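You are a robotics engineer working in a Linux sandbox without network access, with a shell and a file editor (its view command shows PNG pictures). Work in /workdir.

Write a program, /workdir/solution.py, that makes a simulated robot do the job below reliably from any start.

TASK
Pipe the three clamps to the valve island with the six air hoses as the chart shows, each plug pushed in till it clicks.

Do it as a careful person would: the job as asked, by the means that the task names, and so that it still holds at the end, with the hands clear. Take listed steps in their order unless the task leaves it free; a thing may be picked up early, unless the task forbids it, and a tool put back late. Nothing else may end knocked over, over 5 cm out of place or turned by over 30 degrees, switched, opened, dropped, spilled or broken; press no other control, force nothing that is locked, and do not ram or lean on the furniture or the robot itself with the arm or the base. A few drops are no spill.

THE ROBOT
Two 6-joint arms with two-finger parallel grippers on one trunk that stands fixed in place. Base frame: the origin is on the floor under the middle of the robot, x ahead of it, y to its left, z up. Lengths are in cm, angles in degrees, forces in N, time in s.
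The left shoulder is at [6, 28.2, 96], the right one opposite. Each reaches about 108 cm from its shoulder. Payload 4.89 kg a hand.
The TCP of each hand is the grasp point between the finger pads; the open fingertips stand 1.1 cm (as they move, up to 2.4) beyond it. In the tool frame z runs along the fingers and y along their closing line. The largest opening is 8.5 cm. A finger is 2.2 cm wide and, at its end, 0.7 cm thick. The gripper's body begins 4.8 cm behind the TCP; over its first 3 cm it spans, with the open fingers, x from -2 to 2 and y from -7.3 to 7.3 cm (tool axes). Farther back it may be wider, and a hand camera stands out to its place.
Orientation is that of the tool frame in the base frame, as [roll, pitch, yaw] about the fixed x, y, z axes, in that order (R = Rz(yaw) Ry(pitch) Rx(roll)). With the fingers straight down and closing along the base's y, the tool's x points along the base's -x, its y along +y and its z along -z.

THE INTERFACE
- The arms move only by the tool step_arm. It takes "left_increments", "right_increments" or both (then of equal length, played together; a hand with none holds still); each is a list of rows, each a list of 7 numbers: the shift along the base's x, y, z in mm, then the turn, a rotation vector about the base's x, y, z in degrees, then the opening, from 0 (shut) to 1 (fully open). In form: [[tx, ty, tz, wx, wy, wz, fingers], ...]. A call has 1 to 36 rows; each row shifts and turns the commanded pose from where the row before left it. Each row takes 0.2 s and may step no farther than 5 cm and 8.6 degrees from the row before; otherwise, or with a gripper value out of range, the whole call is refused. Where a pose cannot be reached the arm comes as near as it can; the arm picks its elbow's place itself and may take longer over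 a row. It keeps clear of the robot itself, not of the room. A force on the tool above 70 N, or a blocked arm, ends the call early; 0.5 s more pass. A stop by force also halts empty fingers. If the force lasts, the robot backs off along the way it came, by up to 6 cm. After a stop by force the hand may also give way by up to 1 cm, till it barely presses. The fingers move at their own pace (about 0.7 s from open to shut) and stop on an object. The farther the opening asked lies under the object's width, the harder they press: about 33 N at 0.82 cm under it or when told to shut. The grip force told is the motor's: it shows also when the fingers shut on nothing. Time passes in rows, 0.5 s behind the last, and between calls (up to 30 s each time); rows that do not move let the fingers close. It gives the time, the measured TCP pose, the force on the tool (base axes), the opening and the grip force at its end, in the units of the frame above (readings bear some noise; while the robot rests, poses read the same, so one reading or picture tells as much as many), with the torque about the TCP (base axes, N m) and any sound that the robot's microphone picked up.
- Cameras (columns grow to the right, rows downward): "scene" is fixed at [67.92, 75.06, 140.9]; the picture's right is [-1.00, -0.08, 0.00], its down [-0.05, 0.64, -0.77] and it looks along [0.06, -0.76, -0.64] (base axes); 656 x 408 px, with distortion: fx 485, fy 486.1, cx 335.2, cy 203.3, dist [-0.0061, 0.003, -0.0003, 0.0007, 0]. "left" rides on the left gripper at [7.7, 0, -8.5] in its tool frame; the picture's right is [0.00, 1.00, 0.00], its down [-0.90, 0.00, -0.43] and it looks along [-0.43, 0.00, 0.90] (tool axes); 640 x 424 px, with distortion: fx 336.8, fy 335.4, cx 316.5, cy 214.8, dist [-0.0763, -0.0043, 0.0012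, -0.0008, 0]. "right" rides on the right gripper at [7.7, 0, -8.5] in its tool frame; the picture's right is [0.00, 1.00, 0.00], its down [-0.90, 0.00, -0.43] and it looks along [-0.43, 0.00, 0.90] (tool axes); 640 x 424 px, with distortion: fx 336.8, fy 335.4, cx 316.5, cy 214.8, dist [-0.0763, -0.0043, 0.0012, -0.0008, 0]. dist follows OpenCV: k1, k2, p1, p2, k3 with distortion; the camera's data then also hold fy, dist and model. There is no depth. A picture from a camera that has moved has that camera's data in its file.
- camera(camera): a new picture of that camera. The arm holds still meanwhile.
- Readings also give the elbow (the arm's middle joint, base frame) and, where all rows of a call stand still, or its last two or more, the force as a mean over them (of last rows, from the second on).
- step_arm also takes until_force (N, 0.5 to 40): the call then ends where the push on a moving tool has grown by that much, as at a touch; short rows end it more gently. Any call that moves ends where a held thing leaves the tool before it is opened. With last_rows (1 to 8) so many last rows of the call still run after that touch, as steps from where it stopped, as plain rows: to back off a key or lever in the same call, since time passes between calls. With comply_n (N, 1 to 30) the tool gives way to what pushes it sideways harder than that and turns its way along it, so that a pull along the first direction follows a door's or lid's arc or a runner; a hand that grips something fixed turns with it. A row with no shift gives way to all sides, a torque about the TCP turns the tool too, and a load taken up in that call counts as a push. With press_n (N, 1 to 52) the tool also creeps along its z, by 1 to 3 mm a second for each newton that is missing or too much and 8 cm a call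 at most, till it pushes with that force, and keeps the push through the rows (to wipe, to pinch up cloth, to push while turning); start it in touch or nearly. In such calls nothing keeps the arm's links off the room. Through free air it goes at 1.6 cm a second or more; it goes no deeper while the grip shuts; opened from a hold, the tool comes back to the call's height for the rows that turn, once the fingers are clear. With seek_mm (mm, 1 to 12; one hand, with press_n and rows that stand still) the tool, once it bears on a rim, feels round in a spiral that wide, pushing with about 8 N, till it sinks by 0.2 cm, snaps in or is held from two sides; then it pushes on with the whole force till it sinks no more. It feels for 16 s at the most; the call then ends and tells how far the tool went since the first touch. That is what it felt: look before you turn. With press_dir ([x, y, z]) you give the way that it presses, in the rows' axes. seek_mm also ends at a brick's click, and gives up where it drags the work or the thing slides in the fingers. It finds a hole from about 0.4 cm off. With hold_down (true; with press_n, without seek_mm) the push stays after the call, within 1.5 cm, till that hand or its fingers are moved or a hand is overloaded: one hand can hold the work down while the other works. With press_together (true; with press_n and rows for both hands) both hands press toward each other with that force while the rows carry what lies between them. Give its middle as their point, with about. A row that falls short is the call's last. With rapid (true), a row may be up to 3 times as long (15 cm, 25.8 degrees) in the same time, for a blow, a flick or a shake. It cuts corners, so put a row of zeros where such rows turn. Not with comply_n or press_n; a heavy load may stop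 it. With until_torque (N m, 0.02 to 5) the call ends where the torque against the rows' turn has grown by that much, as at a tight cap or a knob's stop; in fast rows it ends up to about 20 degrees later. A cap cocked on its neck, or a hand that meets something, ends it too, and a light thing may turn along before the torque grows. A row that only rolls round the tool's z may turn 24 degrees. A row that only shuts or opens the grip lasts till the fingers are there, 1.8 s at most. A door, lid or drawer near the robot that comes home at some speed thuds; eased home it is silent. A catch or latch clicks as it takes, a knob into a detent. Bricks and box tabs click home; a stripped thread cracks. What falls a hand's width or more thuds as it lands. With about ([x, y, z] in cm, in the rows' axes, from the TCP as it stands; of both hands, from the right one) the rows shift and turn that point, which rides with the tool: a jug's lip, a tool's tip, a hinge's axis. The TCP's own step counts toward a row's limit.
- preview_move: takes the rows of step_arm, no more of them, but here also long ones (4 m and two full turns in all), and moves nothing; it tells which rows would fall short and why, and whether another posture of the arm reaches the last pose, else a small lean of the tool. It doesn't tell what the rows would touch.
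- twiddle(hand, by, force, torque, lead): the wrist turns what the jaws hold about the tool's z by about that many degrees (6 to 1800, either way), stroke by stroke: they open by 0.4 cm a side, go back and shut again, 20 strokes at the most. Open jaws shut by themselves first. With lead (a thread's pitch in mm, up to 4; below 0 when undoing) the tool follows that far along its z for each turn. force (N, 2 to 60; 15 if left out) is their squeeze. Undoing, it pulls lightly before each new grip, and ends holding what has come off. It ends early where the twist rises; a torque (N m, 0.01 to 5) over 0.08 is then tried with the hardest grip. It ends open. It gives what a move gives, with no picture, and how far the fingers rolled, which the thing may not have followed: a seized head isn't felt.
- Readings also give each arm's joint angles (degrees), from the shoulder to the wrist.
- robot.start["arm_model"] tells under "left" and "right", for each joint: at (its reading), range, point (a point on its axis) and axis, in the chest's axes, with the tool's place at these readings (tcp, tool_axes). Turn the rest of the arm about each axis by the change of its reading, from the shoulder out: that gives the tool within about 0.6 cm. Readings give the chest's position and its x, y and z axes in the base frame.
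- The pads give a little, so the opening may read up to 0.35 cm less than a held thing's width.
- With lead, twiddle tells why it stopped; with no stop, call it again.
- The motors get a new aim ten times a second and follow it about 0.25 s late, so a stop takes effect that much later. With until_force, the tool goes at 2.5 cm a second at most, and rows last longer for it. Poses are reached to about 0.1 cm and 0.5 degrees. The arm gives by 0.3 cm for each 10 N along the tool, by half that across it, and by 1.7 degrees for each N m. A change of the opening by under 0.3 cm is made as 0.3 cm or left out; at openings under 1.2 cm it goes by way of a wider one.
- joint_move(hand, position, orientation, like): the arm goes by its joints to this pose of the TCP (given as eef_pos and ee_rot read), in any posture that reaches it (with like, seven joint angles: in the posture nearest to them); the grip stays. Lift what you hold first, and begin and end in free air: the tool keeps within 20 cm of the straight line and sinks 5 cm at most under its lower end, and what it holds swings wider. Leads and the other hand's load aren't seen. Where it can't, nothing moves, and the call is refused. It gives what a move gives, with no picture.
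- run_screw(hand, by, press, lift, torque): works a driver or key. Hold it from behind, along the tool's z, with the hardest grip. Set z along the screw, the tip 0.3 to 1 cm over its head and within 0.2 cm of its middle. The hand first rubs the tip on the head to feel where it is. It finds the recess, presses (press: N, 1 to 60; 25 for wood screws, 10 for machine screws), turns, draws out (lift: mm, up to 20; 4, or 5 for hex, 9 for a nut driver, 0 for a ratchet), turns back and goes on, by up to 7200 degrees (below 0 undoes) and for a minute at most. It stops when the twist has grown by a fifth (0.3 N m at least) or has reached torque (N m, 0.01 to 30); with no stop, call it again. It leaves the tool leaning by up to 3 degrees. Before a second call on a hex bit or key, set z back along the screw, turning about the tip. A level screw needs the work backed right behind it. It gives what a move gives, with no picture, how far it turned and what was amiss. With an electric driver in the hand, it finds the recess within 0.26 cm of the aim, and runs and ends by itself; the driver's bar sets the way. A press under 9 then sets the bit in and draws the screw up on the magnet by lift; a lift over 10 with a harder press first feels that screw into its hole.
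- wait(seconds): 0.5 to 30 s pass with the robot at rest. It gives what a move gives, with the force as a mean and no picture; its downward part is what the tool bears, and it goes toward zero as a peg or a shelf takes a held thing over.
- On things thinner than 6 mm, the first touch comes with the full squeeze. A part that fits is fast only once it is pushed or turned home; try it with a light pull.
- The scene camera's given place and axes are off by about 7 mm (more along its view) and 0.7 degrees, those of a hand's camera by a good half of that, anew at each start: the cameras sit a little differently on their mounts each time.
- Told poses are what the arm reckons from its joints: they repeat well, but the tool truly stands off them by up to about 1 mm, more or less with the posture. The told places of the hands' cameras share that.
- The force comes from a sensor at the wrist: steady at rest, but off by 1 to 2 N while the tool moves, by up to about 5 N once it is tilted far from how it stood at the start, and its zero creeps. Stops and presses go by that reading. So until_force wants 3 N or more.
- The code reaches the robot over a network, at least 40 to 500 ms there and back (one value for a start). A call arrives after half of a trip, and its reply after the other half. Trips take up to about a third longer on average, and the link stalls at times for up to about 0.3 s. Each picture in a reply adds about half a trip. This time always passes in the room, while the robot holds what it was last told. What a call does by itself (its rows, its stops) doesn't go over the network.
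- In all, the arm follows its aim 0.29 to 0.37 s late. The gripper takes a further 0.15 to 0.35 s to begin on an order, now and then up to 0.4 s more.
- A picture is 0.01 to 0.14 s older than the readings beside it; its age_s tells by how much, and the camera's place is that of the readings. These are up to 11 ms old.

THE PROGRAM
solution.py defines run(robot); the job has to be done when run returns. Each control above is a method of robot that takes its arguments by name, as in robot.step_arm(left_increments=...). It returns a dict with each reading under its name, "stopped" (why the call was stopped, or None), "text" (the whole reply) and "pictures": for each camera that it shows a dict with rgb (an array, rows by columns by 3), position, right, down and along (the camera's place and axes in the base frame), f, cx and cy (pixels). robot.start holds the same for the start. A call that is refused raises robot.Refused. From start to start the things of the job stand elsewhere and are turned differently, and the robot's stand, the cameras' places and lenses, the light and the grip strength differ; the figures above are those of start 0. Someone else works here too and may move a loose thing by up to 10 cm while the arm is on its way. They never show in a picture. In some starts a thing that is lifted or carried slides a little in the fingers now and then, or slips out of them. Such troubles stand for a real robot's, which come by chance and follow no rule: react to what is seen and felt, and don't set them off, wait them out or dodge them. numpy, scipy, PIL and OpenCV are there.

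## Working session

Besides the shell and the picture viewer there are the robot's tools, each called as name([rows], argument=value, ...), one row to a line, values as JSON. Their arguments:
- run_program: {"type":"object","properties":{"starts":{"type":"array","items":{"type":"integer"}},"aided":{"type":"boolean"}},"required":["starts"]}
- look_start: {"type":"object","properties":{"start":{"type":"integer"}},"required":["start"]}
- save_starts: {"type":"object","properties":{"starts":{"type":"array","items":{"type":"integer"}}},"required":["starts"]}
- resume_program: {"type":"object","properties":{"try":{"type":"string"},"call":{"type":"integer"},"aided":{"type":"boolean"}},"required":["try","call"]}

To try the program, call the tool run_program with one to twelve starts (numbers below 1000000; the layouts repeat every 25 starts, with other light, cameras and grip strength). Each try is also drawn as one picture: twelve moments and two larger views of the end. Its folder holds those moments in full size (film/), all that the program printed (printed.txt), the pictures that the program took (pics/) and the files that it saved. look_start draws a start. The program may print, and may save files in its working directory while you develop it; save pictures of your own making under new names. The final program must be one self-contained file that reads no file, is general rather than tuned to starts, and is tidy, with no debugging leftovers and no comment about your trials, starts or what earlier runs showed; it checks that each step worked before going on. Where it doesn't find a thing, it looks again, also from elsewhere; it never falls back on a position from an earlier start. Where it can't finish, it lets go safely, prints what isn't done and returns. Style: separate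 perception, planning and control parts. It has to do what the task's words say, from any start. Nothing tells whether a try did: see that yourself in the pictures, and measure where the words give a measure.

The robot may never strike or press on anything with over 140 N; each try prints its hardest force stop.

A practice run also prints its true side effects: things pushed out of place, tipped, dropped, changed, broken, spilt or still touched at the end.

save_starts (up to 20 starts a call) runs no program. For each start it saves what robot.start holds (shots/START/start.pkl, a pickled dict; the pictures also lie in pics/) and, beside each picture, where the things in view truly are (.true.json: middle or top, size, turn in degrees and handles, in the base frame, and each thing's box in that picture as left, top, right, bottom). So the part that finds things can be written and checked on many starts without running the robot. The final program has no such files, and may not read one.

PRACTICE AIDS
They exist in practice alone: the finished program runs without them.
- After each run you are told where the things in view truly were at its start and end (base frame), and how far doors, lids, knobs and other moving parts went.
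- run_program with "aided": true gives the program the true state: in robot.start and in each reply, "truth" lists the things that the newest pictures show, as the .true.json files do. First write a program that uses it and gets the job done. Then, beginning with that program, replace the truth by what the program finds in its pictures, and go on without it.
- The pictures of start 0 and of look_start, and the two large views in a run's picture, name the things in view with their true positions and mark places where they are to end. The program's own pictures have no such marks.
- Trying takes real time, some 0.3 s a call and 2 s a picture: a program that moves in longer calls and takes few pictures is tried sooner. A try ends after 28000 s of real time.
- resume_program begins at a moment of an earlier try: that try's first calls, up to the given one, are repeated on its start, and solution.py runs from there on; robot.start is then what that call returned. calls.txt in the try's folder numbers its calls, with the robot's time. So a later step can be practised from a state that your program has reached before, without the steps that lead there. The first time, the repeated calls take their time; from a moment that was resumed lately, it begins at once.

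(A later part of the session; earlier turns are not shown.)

```bash
cd /workdir; cat src/60_scene.py
```

```text
# ---- what is known of the bench ------------------------------------------------------

class Row:
    """The frame of the row of ports: depth into the blocks, and distance to the left of the row's middle."""

    def __init__(self, ports):
        self.origin = (ports[0].position + ports[-1].position) / 2
        self.axis, self.across = ports[0].axis, np.cross(UP, ports[0].axis)
        self.heading = heading_of(self.axis)
        self.half_span = (ports[0].position - self.origin) @ self.across

    def local(self, points):
        return (points - self.origin) @ self.axis, (points - self.origin) @ self.across

    def point(self, depth, lateral, height):
        return (self.origin * (1, 1, 0) + np.multiply.outer(depth, self.axis)
                + np.multiply.outer(lateral, self.across) + height * UP)


@dataclass(eq=False)
class Hose:
    """Two plugs that belong together, and by how much the next best pairing is worse."""
    plugs: tuple
    margin: float


def pairings(items):
    if not items:
        yield []
    for k in range(1, len(items)):
        for rest in pairings(items[1:k] + items[k + 1:]):
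            yield [(items[0], items[k])] + rest


class Scene:
    """The ports, the plugs, and the evidence of which plugs share a hose."""

    def __init__(self, ports):
        self.ports, self.row = ports, Row(ports)
        self.partner = {}
        self.bench = None
        self.plugs, self.views = [], []
        self.votes, self.old_votes, self.traces = {}, {}, {}

    def loose(self):
        return [plug for plug in self.plugs if plug.port is None]

    def unlatched(self):
        return [plug for plug in self.plugs if plug.port and not plug.clicked]

    def free_ports(self):
        return [port for port in self.ports if all(plug.port is not port for plug in self.plugs)]

    def links(self):
        """The pairs of ports that a hose is to join, each with its left port first."""
        return [(port, self.partner[port]) for k, port in enumerate(self.ports) if self.partner[port] in self.ports[k:]]

    def block_top(self, points):
        """How high the blocks and the chart stand at these places."""
        depth, lateral = self.row.local(points)
        rise = np.select([depth > 10, depth > 3, depth > -0.3], [30, 6, 2.4], -np.inf)
        return np.where(abs(lateral) < self.row.half_span + 3.4, self.row.origin[2] + rise, -np.inf)

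    def top(self, points):
        """How high the blocks, the chart and the seated plugs stand at these places."""
        depth, lateral = self.row.local(points)
        top = self.block_top(points)
        for plug in self.plugs:
            if plug.port:
                near = (depth > -3.8) & (abs(lateral - self.row.local(plug.centre)[1]) < 1.1)
                top = np.where(near, np.maximum(top, self.row.origin[2] + 1.0), top)
        return top

    def in_sight(self, view, top, points):
        """Whether a camera sees these places on the bench past the things whose height `top` tells."""
        sight = view.position - points
        clear = np.ones(len(points), bool)
        for height in self.row.origin[2] + np.array([-3.0, -0.6, 0.0, 0.6, 2.0]):
            clear &= top(points + sight * ((height - points[:, 2]) / sight[:, 2])[:, None]) < height
        return clear

    def detect(self, views):
        """The loose plugs in these pictures, the clearest first, each once.

        One in line with a seated plug counts only where both cameras see it, or where one is known to lie.
        """
        sightings = [(view, plug) for view in views
                     for plug in find_plugs(view, self.bench + BODY_RADIUS, partial(self.in_sight, view, self.block_top))
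                     if plug.score > 0.56]
        ranked = []
        for view, plug in sightings:
            confirmed = any(plug.coincides(other) for seen_in, other in sightings if seen_in.hand != view.hand)
            if confirmed or any(map(plug.coincides, self.loose())) or self.in_sight(view, self.top, plug.centre[None]):
                ranked.append((plug.score + 0.15 * confirmed - 0.004 * np.linalg.norm(plug.centre - view.position), plug))
        plugs = []
        for _, plug in sorted(ranked, key=lambda entry: -entry[0]):
            if all(np.linalg.norm(plug.centre - other.centre) > 1.2 for other in plugs):
                plugs.append(plug)
        return plugs

    def track(self, views):
        """Brings the loose plugs up to date with these pictures. One that should show but doesn't scores 0."""
        detected = self.detect(views)
        for colour in COLOURS:
            own = [plug for plug in self.plugs if plug.colour == colour]
            known = [plug for plug in own if plug.port is None]
            found = [plug for plug in detected if plug.colour == colour][:PLUGS_PER_COLOUR - len(own) + len(known)]
            shown = [plug for plug in known if any(view.shows([plug.tip, plug.tail]).all() for view in views)]
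            for plug in shown:
                plug.score = 0.0
            for limit, candidates in ((1.2, known), (np.inf, shown)):
                gaps = np.array([[np.linalg.norm(a.centre - b.centre) for b in found] for a in candidates])
                gaps = gaps.reshape(len(candidates), len(found))
                matches = [(candidates[i], found[j]) for i, j in zip(*linear_sum_assignment(np.minimum(gaps, limit)))
                           if gaps[i, j] < limit]
                for plug, sighting in matches:
                    plug.centre, plug.axis, plug.score = sighting.centre, sighting.axis, sighting.score
                    found.remove(sighting)
                    if plug in shown:
                        shown.remove(plug)
            self.plugs += found[:PLUGS_PER_COLOUR - len(own)]

    def unfinished(self, colour):
        """The plugs of the hoses that still have a loose end."""
        free = self.free_ports()
        return [plug for plug in self.plugs
                if plug.colour == colour and (plug.port is None or self.partner[plug.port] in free)]

    def begin_survey(self):
        self.old_votes = {pair: 0.35 * (self.old_votes.get(pair, 0) + self.votes.get(pair, 0))
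                          for pair in {*self.old_votes, *self.votes}}
        self.views, self.traces = [], {}

    def add_overviews(self, views):
        """Finds the loose plugs and traces their hoses, in these pictures and the survey's earlier ones."""
        self.views += views
        self.track(self.views)
        self.votes = {}
        for view, colour in itertools.product(self.views, COLOURS):
            plugs = [plug for plug in self.unfinished(colour) if view.frames(plug.tail)]
            costs = hose_costs(view, colour)
            for k, plug in enumerate(plugs[:-1]):
                traces = trace_hose(view, costs, plug, plugs[k + 1:], self.bench + HOSE_RADIUS)
                for other, (cost, course) in zip(plugs[k + 1:], traces):
                    pair = frozenset((plug, other))
                    if WORST_TRACE - cost > self.votes.get(pair, 0):
                        self.votes[pair] = WORST_TRACE - cost
                        self.traces[plug, other] = course, view.position
                        self.traces[other, plug] = course[::-1], view.position

    def is_found(self, plug, mate):
        """Whether a plug showed clearly, or its hose could be followed to where it is thought to lie."""
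        return plug.score > 0.65 or self.votes.get(frozenset((plug, mate)), 0) > 5

    def follow_hose(self, plug, mate):
        """Takes a lost plug to lie at the far end of the hose that starts from its mate and keeps off the others."""
        height, traces = self.bench + HOSE_RADIUS, []
        seated = {other.port: other for other in self.plugs if other.port and other.colour == plug.colour}
        known = [hose.plugs for hose in self.hoses(plug.colour) if plug not in hose.plugs]
        known += [(seated[left], seated[right]) for left, right in self.links() if left in seated and right in seated]
        for view in filter(lambda view: view.frames(mate.tail), self.views):
            costs = hose_costs(view, plug.colour)
            masked = costs.copy()
            for first, second in known:
                cost, course = trace_hose(view, costs, first, [second], height)[0]
                if cost < WORST_TRACE:
                    draw_beads(masked, view, course, 2 * HOSE_RADIUS, 0.3)
            traces.append((*trace_hose(view, np.maximum(costs, masked), mate, [None], height)[0], view))
        if traces:
            _, course, view = min(traces, key=lambda trace: trace[0])
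            self.traces[plug, mate] = course[::-1], view.position
            plug.axis, plug.score = unit(course[-1] - course[-5]), 0.0
            plug.centre = plug.centre - plug.tail + course[-1] + (BODY_RADIUS - HOSE_RADIUS) * UP

    def course(self, views, plug, mate):
        """Points along the hose from a plug to its mate; if it was not traced, along its first stretch only."""
        if (plug, mate) in self.traces:
            return lift_course(views, plug.colour, *self.traces[plug, mate])
        return plug.tail - np.arange(12)[:, None] * TRACE_STEP * plug.axis - (BODY_RADIUS - HOSE_RADIUS) * UP

    def hoses(self, colour):
        """The likeliest way to pair the plugs of the hoses that are not finished."""
        plugs = self.unfinished(colour)
        plugs += [None] * (PLUGS_PER_COLOUR - sum(plug.colour == colour for plug in self.plugs))
        possible = [pairs for pairs in pairings(plugs) if not any(a and b and a.port and b.port for a, b in pairs)]
        ranked = sorted(((sum(self.votes.get(frozenset(pair), 0) + self.old_votes.get(frozenset(pair), 0)
                              for pair in pairs), pairs) for pairs in possible), key=lambda entry: -entry[0])
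        best, chosen = ranked[0]
        return [Hose(pair, min((best - total for total, pairs in ranked if pair not in pairs), default=np.inf))
                for pair in chosen if None not in pair]

    @staticmethod
    def seat(plug, port, gap=0.0):
        seated = seated_plug(port, gap)
        plug.centre, plug.axis, plug.score, plug.port = seated.centre, seated.axis, 1.0, port

    def unseat(self, plug):
        plug.centre = plug.centre * (1, 1, 0) + (self.bench + BODY_RADIUS) * UP - 3 * plug.axis
        plug.port, plug.clicked, plug.score = None, False, 0.0

    def check_seats(self, views):
        """Brings the plugs in the ports up to date with close pictures of the row."""
        for plug in self.plugs:
            showing = [view for view in views if plug.port and view.shows([plug.port.position, plug.tail]).all()]
            if showing:
                gap = find_seat_gap(showing, plug.port)
                if gap is None:
                    self.unseat(plug)
                elif gap > SEATED_GAP + 0.25 or not plug.clicked:
                    self.seat(plug, plug.port, gap)
                    plug.clicked = False


class Crowding:
    """A map of what is in the fingers' way on the bench: 1 under a raised hose, less on one that lies flat."""

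    CELL = 0.25
    CORNER = (-BENCH_DEPTH - 6, -62.0)

    def __init__(self, scene, views, *ignored):
        """`ignored` are lines of points along things that are to be moved."""
        self.row = scene.row
        depth, lateral = np.meshgrid(np.arange(self.CORNER[0], 12, self.CELL),
                                     np.arange(self.CORNER[1], -self.CORNER[1], self.CELL))
        ground = scene.row.point(depth, lateral, scene.bench)
        others = np.ones(depth.shape, np.float32)
        for line in ignored:
            cv2.polylines(others, [np.round(self.cells(line)).astype(np.int32)], False, 0, int(1.5 / self.CELL))
        taken = np.max([occupancy(views, ground + height * UP) * (1.0 if height > 1.4 else 0.5)
                        for height in np.arange(HOSE_RADIUS, 4.3, 0.35)], axis=0)
        self.taken = np.maximum(taken * others, 0.6 * (scene.top(ground) > scene.bench)).astype(np.float32)
        self.blurred = {}

    def cells(self, points):
        return (np.stack(self.row.local(points), axis=-1) - self.CORNER) / self.CELL

    def around(self, points, blur):
        """The crowding at these places, averaged over about `blur` around each."""
        if blur not in self.blurred:
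            self.blurred[blur] = cv2.GaussianBlur(self.taken, (0, 0), blur / self.CELL)
        return View.sample(self.blurred[blur], self.cells(points), outside=1.0)

    def at_grips(self, centres, axes, doubt):
        """What it costs to grip plugs that lie, within `doubt`, at these poses."""
        along, across = (grid.ravel() for grid in np.meshgrid((-1.3, -0.4, 0.5), np.linspace(-1.8, 1.8, 7)))
        points = centres[:, None] + along[:, None] * axes[:, None] + across[:, None] * np.cross(UP, axes)[:, None]
        beyond_edge = np.maximum(-self.row.local(centres)[0] - (BENCH_DEPTH - 7), 0)
        return 7.5 * self.around(points, doubt).mean(axis=1) + 0.3 * beyond_edge
```

resume_program(try="023_start118", call=170)

```text
start 118: the program ran to its end; ended at 613 s after 59 calls; force stops 0; side effects: none; picture: runs/024_start118/film.png
truly, at the start (base frame, cm): blue air hose middle [64.4, 38.7, 74.3]; blue hose plug middle [76.0, 33.9, 74.7], turned -124.0 degrees; blue hose plug middle [73.4, 29.9, 74.7], turned -124.0 degrees; red air hose middle [67.2, 20.1, 74.3]; red hose plug middle [79.6, 21.6, 74.7], turned -94.0 degrees; red hose plug middle [79.3, 16.9, 74.7], turned -94.0 degrees; red air hose middle [60.0, 7.2, 74.5]; red hose plug middle [71.6, 11.6, 74.7], turned -78.0 degrees; red hose plug middle [72.0, 9.4, 74.7], turned -69.0 degrees; blue air hose middle [59.4, 0.2, 74.5]; blue hose plug middle [71.4, 1.9, 74.7], turned -94.0 degrees; blue hose plug middle [72.1, -2.3, 74.7], turned -93.0 degrees; red air hose middle [65.3, -15.5, 74.3]; red hose plug middle [77.2, -11.7, 74.7], turned -84.0 degrees; red hose plug middle [77.8, -16.5, 74.7], turned -84.0 degrees; blue air hose middle [70.8, -27.6, 74.3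]
truly, at the end (base frame, cm): blue air hose middle [71.2, 22.6, 76.2]; blue hose plug middle [82.6, 32.6, 78.0], turned -90.0 degrees; blue hose plug middle [82.5, 13.0, 78.0], turned -90.0 degrees; red air hose middle [71.2, 18.4, 76.0]; red hose plug middle [82.6, 28.4, 78.0], turned -90.0 degrees; red hose plug middle [82.5, 9.0, 78.0], turned -90.0 degrees; red air hose middle [72.6, 3.1, 76.3]; red hose plug middle [82.5, 17.0, 78.0], turned -90.0 degrees; red hose plug middle [82.5, -10.6, 78.0], turned -91.0 degrees; blue air hose middle [72.5, 7.6, 76.3]; blue hose plug middle [82.5, 20.9, 78.0], turned -89.0 degrees; blue hose plug middle [82.5, -6.4, 78.0], turned -92.0 degrees; red air hose middle [71.9, -9.4, 76.2]; red hose plug middle [82.5, 1.0, 78.0], turned -90.0 degrees; red hose plug middle [82.5, -21.6, 78.0], turned -91.0 degrees; blue air hose middle [71.6, -6.8, 76.1]
PRINT All six hoses are fitted as the chart shows. | real 328 cpu 4 calls 59
```

resume_program(try="023_start123", call=190)

```text
start 123: the program ran to its end; ended at 666 s after 63 calls; force stops 0; side effects: none; picture: runs/025_start123/film.png
truly, at the start (base frame, cm): blue air hose middle [65.0, 37.3, 74.3]; blue hose plug middle [77.2, 40.4, 74.7], turned -86.0 degrees; blue hose plug middle [77.5, 35.6, 74.7], turned -87.0 degrees; red air hose middle [63.6, 19.3, 74.3]; red hose plug middle [71.5, 27.9, 74.7], turned -57.0 degrees; red hose plug middle [73.7, 27.4, 74.7], turned -43.0 degrees; red air hose middle [66.0, 15.7, 74.6]; red hose plug middle [78.5, 14.5, 74.7], turned -101.0 degrees; red hose plug middle [77.8, 12.6, 74.7], turned -96.0 degrees; blue air hose middle [65.0, -2.0, 74.3]; blue hose plug middle [74.9, 5.7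, 74.7], turned -63.0 degrees; blue hose plug middle [77.2, 1.5, 74.7], turned -64.0 degrees; red air hose middle [66.6, -15.3, 74.3]; red hose plug middle [74.7, -5.9, 74.7], turned -54.0 degrees; red hose plug middle [78.3, -10.2, 74.7], turned -59.0 degrees; blue air hose middle [60.3, -17.6, 74.7]
truly, at the end (base frame, cm): blue air hose middle [71.4, 26.2, 76.4]; blue hose plug middle [82.6, 37.6, 78.0], turned -90.0 degrees; blue hose plug middle [82.5, 18.0, 78.0], turned -90.0 degrees; red air hose middle [71.2, 24.1, 76.1]; red hose plug middle [82.6, 33.4, 78.0], turned -90.0 degrees; red hose plug middle [82.6, 14.0, 78.0], turned -90.0 degrees; red air hose middle [72.8, 8.7, 76.2]; red hose plug middle [82.6, 22.0, 78.0], turned -90.0 degrees; red hose plug middle [82.5, -5.6, 78.0], turned -91.0 degrees; blue air hose middle [72.6, 11.5, 76.2]; blue hose plug middle [82.6, 26.0, 78.0], turned -89.0 degrees; blue hose plug middle [82.5, -1.4, 78.0], turned -90.0 degrees; red air hose middle [71.7, -5.7, 76.1]; red hose plug middle [82.5, 6.0, 78.0], turned -90.0 degrees; red hose plug middle [82.5, -16.6, 78.0], turned -90.0 degrees; blue air hose middle [75.8, -1.2, 77.8]
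PRINT Looking again: a red plug did not go in | PRINT Not finished (too many attempts): counted from the left, these p | real 352 cpu 4 calls 63
```

resume_program(try="023_start104", call=132)

```text
start 104: the program ran to its end; ended at 566 s after 65 calls; force stops 0; side effects: none; picture: runs/026_start104/film.png
truly, at the start (base frame, cm): blue air hose middle [67.8, 35.2, 74.3]; blue hose plug middle [80.3, 36.7, 74.7], turned -94.0 degrees; blue hose plug middle [79.9, 31.9, 74.7], turned -94.0 degrees; red air hose middle [67.9, 20.8, 74.5]; red hose plug middle [80.1, 24.2, 74.7], turned -84.0 degrees; red hose plug middle [80.4, 19.0, 74.8], turned -90.0 degrees; red air hose middle [72.8, 18.1, 74.4]; red hose plug middle [84.3, 13.2, 74.7], turned -125.0 degrees; red hose plug middle [81.8, 9.1, 74.7], turned -122.0 degrees; blue air hose middle [62.4, -0.8, 74.5]; blue hose plug middle [73.3, 5.0, 74.7], turned -73.0 degrees; blue hose plug middle [74.9, 0.9, 74.8], turned -74.0 degrees; red air hose middle [65.9, -5.5, 74.4]; red hose plug middle [77.7, -10.7, 74.7], turned -121.0 degrees; red hose plug middle [74.0, -14.8, 74.8], turned -127.0 degrees; blue air hose middle [72.4, -13.7, 74.3]
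truly, at the end (base frame, cm): blue air hose middle [76.2, 22.6, 76.2]; blue hose plug middle [87.6, 32.6, 78.0], turned -90.0 degrees; blue hose plug middle [87.6, 13.0, 78.0], turned -90.0 degrees; red air hose middle [76.7, 20.3, 76.3]; red hose plug middle [87.6, 28.4, 78.0], turned -90.0 degrees; red hose plug middle [87.5, 9.0, 78.0], turned -91.0 degrees; red air hose middle [77.9, 5.1, 76.9]; red hose plug middle [87.5, 17.0, 78.0], turned -89.0 degrees; red hose plug middle [87.5, -10.6, 78.0], turned -91.0 degrees; blue air hose middle [77.5, 6.8, 77.1]; blue hose plug middle [87.6, -6.4, 78.0], turned 90.0 degrees; blue hose plug middle [87.6, 21.0, 78.0], turned 91.0 degrees; red air hose middle [76.6, -10.2, 76.2]; red hose plug middle [87.6, 1.0, 78.0], turned -90.0 degrees; red hose plug middle [87.5, -21.6, 78.0], turned -90.0 degrees; blue air hose middle [72.3, -13.8, 74.3]
PRINT Not finished (too many attempts): counted from the left, these p | real 403 cpu 6 calls 65
```

```bash
cd /workdir; rm dev/extra2.py; python3 dev/brief.py -a '02[4-6]_*' | cut -c1-260 | head -150
```

```text
===== 024_start118  real 328 cpu 4 calls 59
#3 8 r(-13.0,7.0,h45) 3 c1.23 haul0.47 l0 o2.5 z2.50 SLIDE4.9/0.0 held p1 s0.75 -1.27,-0.96,-0.27 REGRIP-0.5 GUARD UNHOOK held p0 s0.96 -0.55,0.12,-0.03 room0.25 seek[1.02,0.08,-0.19] NOSNAP SNAP 
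#28 3 b(-10.4,24.6,h-33) 4 c0.00 l15 o2.7 z2.75 held p0 s0.88 -0.06,0.19,-0.00 room0.61 SNAP 
#43 1 b(-6.8,27.9,h47) 0 c0.00 l15 o2.7 z2.75 held p0 s0.79 -0.17,0.19,-0.01 room0.48 SNAP 
#58 seats g-0.11 g-0.14 g-0.08 g-0.08 g-0.11 g-0.08 g-0.12 g-0.16 g-0.09 g-0.11 g-0.10 g-0.08 !! DONE 
===== 025_start123  real 352 cpu 4 calls 63
#3 9 r(-10.3,16.6,h47) 5 c0.54 l0 o2.5 z2.50 SLIDE4.9/0.0 held p-1 s1.00 -1.31,-1.32,-0.29 REGRIP-0.9 held p0 s0.96 -1.31,0.11,-0.15 room-0.59 BADHOLD t-0 PUTDOWN(-8,3)h-0 !! a red plug did not go in 
#23 9 r(-10.1,4.8,h-49) 5 c0.30 l0 o2.7 z2.55 held p-16 s1.00 -0.08,0.12,-0.08 room0.44 NOSNAP NOSNAP NOCLICK 
#39 seats g-0.09 g-0.12 g-0.05 g-0.06 g-0.08 g-0.07 g-0.15 g-0.09 g0.64 g-0.08 g-0.16 
#39 9 PRESS 5 l15 o2.6 z5.98 SNAP 
#49 8 r(-3.0,22.8,h27) 1 c0.00 l15 o2.7 z2.75 BACK1.5 held p0 s1.00 -0.07,0.10,-0.01 room0.52 SNAP !! Not finished (too many attempts): counted from the left, these ports have no plug clicked  
===== 026_start104  real 403 cpu 6 calls 65
#3 11 r(-2.6,22.1,h17) 1 c0.00 l15 o2.7 z2.75 BACK1.5 held p-0 s0.96 -0.03,-0.04,-0.01 room0.68 SNAP 
#19 0 b(-14.9,-1.8,h-8) 2 c0.36 l0 o2.5 z2.50 SLIDE3.4/1.0 held p-1 s0.79 -0.09,0.01,-0.03 ok0.8 GUARD UNHOOK held p0 s0.83 -0.14,-0.06,-0.02 room0.77 SNAP 
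#39 4 b(-2.7,-1.7,h-1) 8 nogrip nogrip nogrip haul0.93 HAUL@(-17,1)by(-7,0) l0 o1.3 z2.45 
#51 4 b(-18.9,-10.3,h-78) 8 c0.00 r15 o2.7 z2.75 BACK1.4 held p0 s0.96 -0.01,-0.06,-0.00 room0.68 SNAP !! Not finished (too many attempts): counted from the left, these ports have no plug clicked  
```

```bash
cd /workdir; cat src/80_control.py
```

```text
# ======================================================================================
# Control
# ======================================================================================

class Setback(Exception):
    """A step did not work; the program looks again and goes on."""


class GiveUp(Exception):
    """The job cannot be finished."""


class Arms:
    """Moves the two arms along straight lines, and takes their cameras' pictures."""

    MAX_ROWS, MAX_TURN = 36, 8.0

    def __init__(self, robot):
        self.robot, self.readings = robot, robot.start
        self.kinematics = {hand: Kinematics(robot.start["arm_model"][hand], robot.start) for hand in HANDS}
        self.mounts = {hand: np.zeros(6) for hand in HANDS}
        self.openings = dict.fromkeys(HANDS, FULL_OPENING)
        self.sounds = []

    def pose(self, hand):
        axes = Rotation.from_euler("xyz", self.readings[f"{hand}_ee_rot"], degrees=True).as_matrix()
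        return Pose(np.array(self.readings[f"{hand}_eef_pos"], float), axes)

    def opening(self, hand):
        return self.readings[f"{hand}_opening"]

    def force(self, hand):
        return np.array(self.readings[f"{hand}_force"], float)

    def listen(self, reply):
        if reply.get("heard"):
            self.sounds.append(str(reply["heard"]))
        return reply

    def look(self, hand):
        return View(self.listen(self.robot.camera(camera=hand))["pictures"][hand], hand, self.mounts[hand])

    def heard(self, sound):
        """Whether a sound has come since this was last asked."""
        matches = [entry for entry in self.sounds if sound in entry]
        self.sounds = [entry for entry in self.sounds if entry not in matches]
        return bool(matches)

    def rows_along(self, hand, path, step):
        """The rows that take a hand through these poses. It never turns past the back, where the wrist ends."""
        rows, pose = [], self.pose(hand)
        for goal in path:
            headings = [wrap(heading_of(end.axes[:, 1]) - 90) for end in (pose, goal)]
            halfway = Pose((pose.position + goal.position) / 2, tool_axes(np.mean(headings), 0))
            for target in (halfway, goal) if np.ptp(headings) > 160 else (goal,):
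                shift, rotation = target.position - pose.position, turn_between(pose.axes, target.axes)
                count = int(max(np.linalg.norm(shift) / step, np.linalg.norm(rotation) / self.MAX_TURN)) + 1
                rows += [[*(10 * shift / count), *(rotation / count)]] * count
                pose = target
        return rows

    def play(self, rows, **options):
        """Plays rows of increments, given by hand. Tells why they were stopped, or None."""
        length = max(map(len, rows.values()))
        for first in range(0, length, self.MAX_ROWS):
            last = min(first + self.MAX_ROWS, length)
            increments = {f"{hand}_increments": [[*map(float, row), self.openings[hand] / FULL_OPENING]
                                                 for row in (own + [[0.0] * 6] * length)[first:last]]
                          for hand, own in rows.items()}
            self.readings = self.listen(self.robot.step_arm(**increments, **options))
            if self.readings["stopped"]:
                return self.readings["stopped"]
        return None

    def travel(self, paths, step=4.5):
        """Moves through free air along paths of poses, given by hand."""
        stopped = self.play({hand: self.rows_along(hand, path, step) for hand, path in paths.items()})
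        if stopped:
            raise Setback(stopped)

    def check_arrival(self, hand, goal):
        pose = self.pose(hand)
        shift, rotation = goal.position - pose.position, turn_between(pose.axes, goal.axes)
        if np.linalg.norm(shift) > 0.5 or np.linalg.norm(rotation) > 3:
            raise Setback(f"the {hand} hand fell short of its aim")

    def reach(self, hand, *path, step=4.5):
        """Moves one hand through free air, and makes sure that it arrives."""
        self.travel({hand: path}, step)
        self.check_arrival(hand, path[-1])

    def feel(self, hand, *path, force, step):
        """Moves a hand along a path until it meets a force. Tells whether it did."""
        return self.play({hand: self.rows_along(hand, path, step)}, until_force=force) is not None

    def seek(self, hand, way, force):
        """Feels for a hole with what the hand holds, and presses it in."""
        self.play({hand: [[0.0] * 6] * 3}, press_n=force, seek_mm=4, press_dir=[float(x) for x in way])

    def grip(self, hand, opening):
        self.openings[hand] = opening
        self.play({hand: [[0.0] * 6]})


class Fitter:
    """Does the job: finds the ports, reads the chart, and then pushes in one plug after another."""

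    MAX_ROUNDS = 60
    STANDOFF = NIPPLE_LENGTH + 2.2
    RIM_FORCE, PUSH, SNAG_FORCE, DRAG_FORCE = 12.0, 30.0, 4.5, 6.0

    def __init__(self, robot):
        self.arms = Arms(robot)
        self.scene = None
        self.attempts = {}
        self.touchdowns = {}
        self.hooked = set()

    def work(self):
        ports, views = self.find_ports()
        self.scene = Scene(ports)
        self.read_chart(views)
        self.measure_bench()
        for _ in range(self.MAX_ROUNDS):
            try:
                if self.advance():
                    return
            except Setback as setback:
                print(f"Looking again: {setback}")
                self.recover()
        raise GiveUp("too many attempts")

    def advance(self):
        """Takes the next step. Tells whether the job is done."""
        scene = self.scene
        if self.arms.heard("pop") or scene.unlatched() or not scene.free_ports():
            scene.check_seats(self.look_at_row())
            if scene.unlatched():
                self.press_home(scene.unlatched()[0])
                return False
            if not scene.free_ports():
                return True
        jobs = self.survey()
        if not jobs:
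            raise Setback("a plug or its hose was not found")
        job = min(jobs, key=lambda job: self.attempts.get(job.plug, 0) // 4)
        self.attempts[job.plug] = self.attempts.get(job.plug, 0) + 1
        if not scene.is_found(job.plug, job.mate) and scene.is_found(job.mate, job.plug):
            scene.follow_hose(job.plug, job.mate)
        self.tackle(job)
        return False

    def report(self):
        """What is still to be done."""
        if self.scene is None:
            return "no hose is fitted"
        done = [plug.port for plug in self.scene.plugs if plug.clicked]
        missing = [str(k) for k, port in enumerate(self.scene.ports, 1) if port not in done]
        return f"counted from the left, these ports have no plug clicked in: {', '.join(missing) or 'none'}"

    # ---- looking ---------------------------------------------------------------------

    def look_from(self, poses):
        self.arms.openings = dict.fromkeys(HANDS, FULL_OPENING)
        self.arms.travel({hand: [pose] for hand, pose in poses.items()})
        return [self.arms.look(hand) for hand in poses]

    def look_with_both(self, middle, spread, heading=0.0, tilt=0.0, lean=0.0):
        """Two pictures, from poses that mirror each other about a point."""
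        return self.look_from({hand: Pose(middle + (0, SIDE[hand] * spread, 0),
                                          tool_axes(SIDE[hand] * heading, tilt, SIDE[hand] * lean)) for hand in HANDS})

    def look_with_one(self, hand, pose):
        """A picture from one hand, with the other out of the way."""
        other = other_hand(hand)
        self.arms.travel({hand: [pose], other: [parked_pose(self.scene, other)]})
        return self.arms.look(hand)

    def look_at_row(self, spread=15.0):
        row = self.scene.row
        return self.look_with_both(row.point(-7, 0, row.origin[2] + 16), spread)

    def find_ports(self):
        """Gives the ports from left to right, and the pictures that show them."""
        views, row = [], None
        for x, y, z, tilt in ((62, 0, 98, 40), (72, 0, 100, 15), (58, 8, 102, 25), (66, -8, 96, 30), (50, 0, 100, 35)):
            views += self.look_with_both(np.array([x, y, z], float), 19, 0, tilt)
            row = find_port_row([ring for view in views for ring in find_rings(view)])
            if row:
                break
        else:
            raise GiveUp("the ports were not found")
        close_looks = ((-13, 0, 19, -25, 20, 0), (-12, 0, 16, 15, 20, -20), (-15, 0, 20, -10, 35, 15),
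                       (-14, 6, 16, 0, 20, 0), (-14, -6, 16, 0, 20, 0), (-20, 0, 24, -10, 30, 0))
        for count, (depth, lateral, spread, heading, tilt, lean) in enumerate(close_looks, 1):
            views += self.look_with_both(row[0] + (depth, lateral, 11), spread, heading, tilt, lean)
            if count >= 3:
                ports = locate_ports(views, self.arms.mounts)
                if len(ports) == PORT_COUNT and all(a.colour != b.colour for a, b in itertools.pairwise(ports)):
                    return ports, views
        raise GiveUp("not all twelve ports were found")

    def read_chart(self, label_views):
        scene, row = self.scene, self.scene.row
        hands = sorted(HANDS, key=lambda hand: -SIDE[hand] * row.origin[1])
        for hand, spread, depth, tilt in zip(hands * 2, (20, 15, 12.5, 24), (-10, -10, -7, -18), (68, 68, 62, 64)):
            pose = Pose(row.point(depth, 3 * SIDE[hand], row.origin[2] + 22), tool_axes(row.heading, tilt))
            scene.partner = read_piping(self.look_with_one(hand, pose), label_views, row, scene.ports)
            if scene.partner:
                return
            label_views = label_views + self.look_at_row(spread)
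        raise GiveUp("the chart could not be read")

    def measure_bench(self):
        row = self.scene.row
        for depth, spread, height in ((-20, 15, 22), (-26, 15, 26), (-16, 18, 18)):
            views = self.look_with_both(row.point(depth, 0, row.origin[2] + height), spread)
            self.scene.bench = find_bench_height(views, row, lambda points: row.local(points)[0] < -3)
            if self.scene.bench is not None:
                return
        raise GiveUp("no plugs were found on the bench")

    def survey(self):
        """Looks over the bench, from more places until the next job is beyond doubt. Gives the jobs."""
        scene = self.scene
        scene.begin_survey()
        for depth, spread, height in ((-20, 17, 36), (-29, 15, 34), (-15, 27, 30), (-18, 14, 22)):
            scene.add_overviews(self.look_with_both(scene.row.point(depth, 0, scene.bench + height), spread))
            jobs = plan_jobs(scene)
            if (len(scene.plugs) == PORT_COUNT and jobs and is_certain(scene, jobs[0])
                    and scene.is_found(jobs[0].plug, jobs[0].mate)):
                break
        return jobs

    def inspect(self, hand, plug):
        """Takes a close look at a plug."""
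        heading = self.scene.row.heading + np.clip(wrap(plug.heading - self.scene.row.heading), -90, 90)
        poses = [camera_pose(plug.centre, 21, heading, tilt) for tilt in (0, 8, 16, 24)]
        reached = (pose for pose in poses if self.arms.kinematics[hand].slack(pose) >= LEAST_SLACK)
        view = self.look_with_one(hand, next(reached, poses[-1]))
        before = plug.centre
        self.scene.track([view])
        if np.linalg.norm(plug.centre - before) > 3:
            raise Setback(f"a {plug.colour} plug has moved")
        return view

    # ---- handling --------------------------------------------------------------------

    def tackle(self, job):
        """Pushes a plug in if its port is certain and the fingers can get at it, or else brings it into the open."""
        scene, kinematics, plug = self.scene, self.arms.kinematics, job.plug
        hand, tilts = choose_hand(scene, kinematics, plug, job.port)
        views = [self.inspect(hand, plug), *scene.views]
        lying = find_raised_plug(views[:3], plug)
        plug.centre, plug.axis = lying.centre, lying.axis
        failures = self.touchdowns.setdefault(plug, [])
        grip, taken = plan_grip(scene, kinematics, views, plug, hand, tilts, failures), plug
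        direct = grip is not None and is_certain(scene, job)
        if grip is None:
            taken = plug if plug.axis @ scene.row.axis > -0.2 else replace(plug, axis=-plug.axis)
            grip = plan_any_grip(scene, kinematics, views, taken, failures)
        patience = 1.0 + 0.2 * self.attempts[plug]
        cost = np.inf if grip is None else grip.cost + 3 * (plug in self.hooked) + 2 * (not direct)
        self.hooked.discard(plug)
        haul = plan_haul(scene, kinematics, views, job, failures) if cost > patience else None
        if haul and 0.5 * haul.cost + patience < cost:
            failures.append(haul.pose.position)
            return self.haul(haul)
        if grip is None:
            raise Setback(f"the fingers cannot get at a {plug.colour} plug")
        failures.append(grip.touchdown[0].position)
        if grip.hand != hand:
            self.approach(grip.hand, grip.touchdown[0])
        held = self.pick_up(taken, grip)
        if direct:
            return self.connect(job, grip, held)
        side = np.sign(wrap(plug.heading - scene.row.heading))
        return self.put_down(job, grip, held, scene.row.heading - (0 if taken is plug else 110 * side))

    def let_go(self):
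        """Opens a hand that holds something a little, and lifts it clear."""
        for hand in HANDS:
            if self.arms.openings[hand] == 0:
                self.arms.grip(hand, max(self.arms.opening(hand) + 1.1, 1.5))
            self.lift_clear(hand)

    def lift_clear(self, hand):
        """Lifts a hand above the work. A taut hose that clings to a finger is given slack, so that it slips off."""
        arms = self.arms
        for _ in range(6):
            pose = arms.pose(hand)
            rise = self.scene.row.origin[2] + 12 - pose.position[2]
            if rise < 1 or not arms.feel(hand, pose.moved(rise * UP), force=self.SNAG_FORCE, step=0.5):
                return
            pose, slack = arms.pose(hand), unit(arms.force(hand) * (1, 1, 0) + 0.01 * self.scene.row.axis)
            ends = [pose.moved(distance * slack) for distance in (4, 2, 1)]
            arms.feel(hand, next((end for end in ends if hand_is_clear(self.scene, end, arms.opening(hand))), pose),
                      force=2 * self.SNAG_FORCE, step=0.5)
        raise GiveUp(f"the {hand} hand is caught")

    def recover(self):
        """Lets go after a setback. What a hand holds in the air is set down first."""
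        arms = self.arms
        for hand in HANDS:
            pose = arms.pose(hand)
            drop = pose.position[2] - (self.scene.bench + FINGER_REACH + 0.5)
            if arms.openings[hand] == 0 and arms.opening(hand) > 0.15 and drop > 1 and not self.scene.unlatched():
                arms.feel(hand, pose.moved(-drop * UP), force=4, step=0.5)
        self.let_go()

    def take(self, grasp, overshoot=0.0):
        """Brings the open fingers round a thing and shuts them. Tells whether they hold something of its width."""
        arms, hand = self.arms, grasp.hand
        pose, arms.openings[hand] = grasp.touchdown
        backward = -pose.axes[:, 2]
        arms.reach(hand, *[pose.moved(9 * backward)] * 3, pose.moved(2.4 * backward), step=2.5)
        arms.feel(hand, pose.moved(-overshoot * backward), force=4, step=0.3)
        if arms.pose(hand).position[2] - pose.position[2] > 0.22:
            raise Setback("something lies under the fingers")
        if grasp.slide:
            arms.grip(hand, grasp.opening)
            arms.feel(hand, *grasp.slide[1:], grasp.pose, force=self.DRAG_FORCE, step=0.3)
        arms.grip(hand, 0.0)
        return grasp.widths[0] < arms.opening(hand) < grasp.widths[1]

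    def drag(self, hand, shift):
        """Drags what a hand holds along the bench, as far as it goes lightly."""
        start = self.arms.pose(hand)
        end = start.moved(shift)
        self.arms.feel(hand, start.moved(0.4 * UP), end.moved(0.4 * UP), force=self.DRAG_FORCE, step=0.5)

    def approach(self, hand, pose):
        """Brings a hand high above a pose, with the other out of the way."""
        self.arms.travel({hand: [pose.moved(14 * UP)], other_hand(hand): [parked_pose(self.scene, other_hand(hand))]})

    def haul(self, grasp):
        """Drags a plug into the open by its hose or by one of its ends."""
        self.approach(grasp.hand, grasp.pose)
        if not self.take(grasp, overshoot=0.2):
            raise Setback(f"the fingers missed a hose or its plug and closed to {self.arms.opening(grasp.hand):.2f} cm")
        self.drag(grasp.hand, grasp.shift)
        self.let_go()

    def pick_up(self, plug, grasp):
        """Grips a plug and draws it out from under other hoses. Gives its pose in the tool's frame."""
        arms, hand = self.arms, grasp.hand
        if self.take(grasp) and grasp.slide:
            plug = self.correct_grip(plug, grasp)
        held = as_gripped(plug, arms.pose(hand))
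        if grasp.shift is not None:
            self.drag(hand, grasp.shift)
        if not BODY_WIDTHS[0] < arms.opening(hand) < BODY_WIDTHS[1]:
            raise Setback(f"the fingers missed a {plug.colour} plug and closed to {arms.opening(hand):.2f} cm")
        return held

    def correct_grip(self, plug, grasp):
        """Looks whether a plug gave way to the sliding fingers, and follows it. Gives the plug as it lies now."""
        arms, hand = self.arms, grasp.hand
        tool = arms.pose(hand)
        seen = find_held_plug(arms.look(hand), in_base(as_gripped(plug, tool), tool), tool)
        better = seen and plan_regrip(self.scene, tool, seen, grasp.opening)
        if not better:
            return plug
        arms.grip(hand, grasp.opening)
        arms.feel(hand, better, force=self.DRAG_FORCE, step=0.3)
        arms.grip(hand, 0.0)
        return replace(plug, centre=seen.centre)

    def carry(self, hand, plug, goal):
        """Carries a held plug over the other hoses. If one holds it back, it is brought back to where it was."""
        arms = self.arms

        def stopped_on(path):
            stopped = arms.feel(hand, *path, force=self.DRAG_FORCE, step=2.5)
            if arms.opening(hand) < BODY_RADIUS:
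                raise Setback(f"a {plug.colour} plug has slipped out of the fingers")
            return stopped

        path = plan_carry(self.scene, arms.pose(hand), goal)
        if stopped_on(path) and any(map(stopped_on, plan_unhooking(self.scene, arms.pose(hand), path))):
            stopped_on(path[:1])
            self.hooked.add(plug)
            raise Setback(f"a hose holds a {plug.colour} plug back")
        arms.check_arrival(hand, goal)

    def connect(self, job, grasp, held):
        """Carries a held plug to its port and pushes it in, or else lays it down to be taken afresh."""
        self.carry(grasp.hand, job.plug, placing_pose(held, seated_plug(job.port, self.STANDOFF)))
        if not self.push_in(grasp.hand, held, job.plug, job.port):
            self.put_down(job, grasp, held, self.scene.row.heading)
            raise Setback(f"a {job.plug.colour} plug did not go in")
        self.let_go()

    def push_in(self, hand, held, plug, port):
        """Lines a held plug up by sight and pushes it in. Tells whether it stays in the port.

        If the fingers are in the way of the last push, the plug is left unlatched, to be gripped afresh.
        """
        arms = self.arms
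        for _ in range(2):
            view, tool = arms.look(hand), arms.pose(hand)
            seen = find_held_plug(view, in_base(held, tool), tool)
            if seen is None:
                return False
            held = in_tool(seen, tool)
            home = plan_seating(arms.kinematics[hand], held, Port(port.colour, sight_port(view, port), port.axis))
            if home is None:
                return False
            arms.reach(hand, home.moved(-(NIPPLE_LENGTH + 0.5) * port.axis), step=0.6)
            self.scene.seat(plug, port)
            if arms.feel(hand, home.moved(-LATCH_TRAVEL * port.axis), force=self.RIM_FORCE, step=0.08):
                arms.seek(hand, port.axis, self.RIM_FORCE)
            if (arms.pose(hand).position - home.position) @ port.axis > 0.45 - NIPPLE_LENGTH:
                plug.clicked = nose_room(held) > 0.17 and self.click_in(hand, home, port)
                return True
            self.scene.unseat(plug)
            arms.reach(hand, home.moved(-self.STANDOFF * port.axis), step=0.6)
        return False

    def click_in(self, hand, home, port):
        """Pushes a plug that has entered its port straight on, and eases off again. Tells whether it clicked."""
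        arms = self.arms
        for overshoot in (0.6, 1.1):
            pose = arms.pose(hand)
            seated = pose.moved(((home.position - pose.position) @ port.axis) * port.axis)
            arms.feel(hand, seated.moved(overshoot * port.axis), seated, force=self.PUSH, step=0.08)
            if arms.heard("snap"):
                return True
        return False

    def put_down(self, job, grasp, held, heading):
        """Lays a held plug on an open part of the bench."""
        pose = plan_put_down(self.scene, self.arms.kinematics, grasp, held, job.port, heading)
        self.carry(grasp.hand, job.plug, pose.moved(1.5 * UP))
        self.arms.feel(grasp.hand, pose, force=4, step=0.3)
        job.plug.centre = in_base(held, pose).centre
        self.let_go()

    def press_home(self, plug):
        """Takes a plug that sits in its port without being latched, and pushes it the rest of the way."""
        scene, port = self.scene, plug.port
        hand, tilts = choose_hand(scene, self.arms.kinematics, plug, port)
        tilt = tilts[0] if tilts else max(TILTS)
        pose = plug_pose(scene, plug, tilt)
        self.approach(hand, pose)
        gap = (seated_plug(port).centre - plug.centre) @ port.axis
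        if not self.take(Grasp(hand, pose, 2.6, BODY_WIDTHS)):
            raise Setback(f"the fingers missed a {plug.colour} plug in its port")
        plug.clicked = self.click_in(hand, pose.moved(gap * port.axis), port) or gap < SEATED_GAP
        self.let_go()

    def withdraw(self):
        """Lets go, and takes both hands away from the work."""
        if self.scene is not None:
            self.let_go()
            self.arms.travel({hand: [parked_pose(self.scene, hand)] for hand in HANDS})


def run(robot):
    fitter = Fitter(robot)
    try:
        fitter.work()
        print("All six hoses are fitted as the chart shows.")
    except (GiveUp, Setback, robot.Refused) as reason:
        print(f"Not finished ({reason}): {fitter.report()}.")
    with contextlib.suppress(GiveUp, Setback, robot.Refused):
        fitter.withdraw()
```

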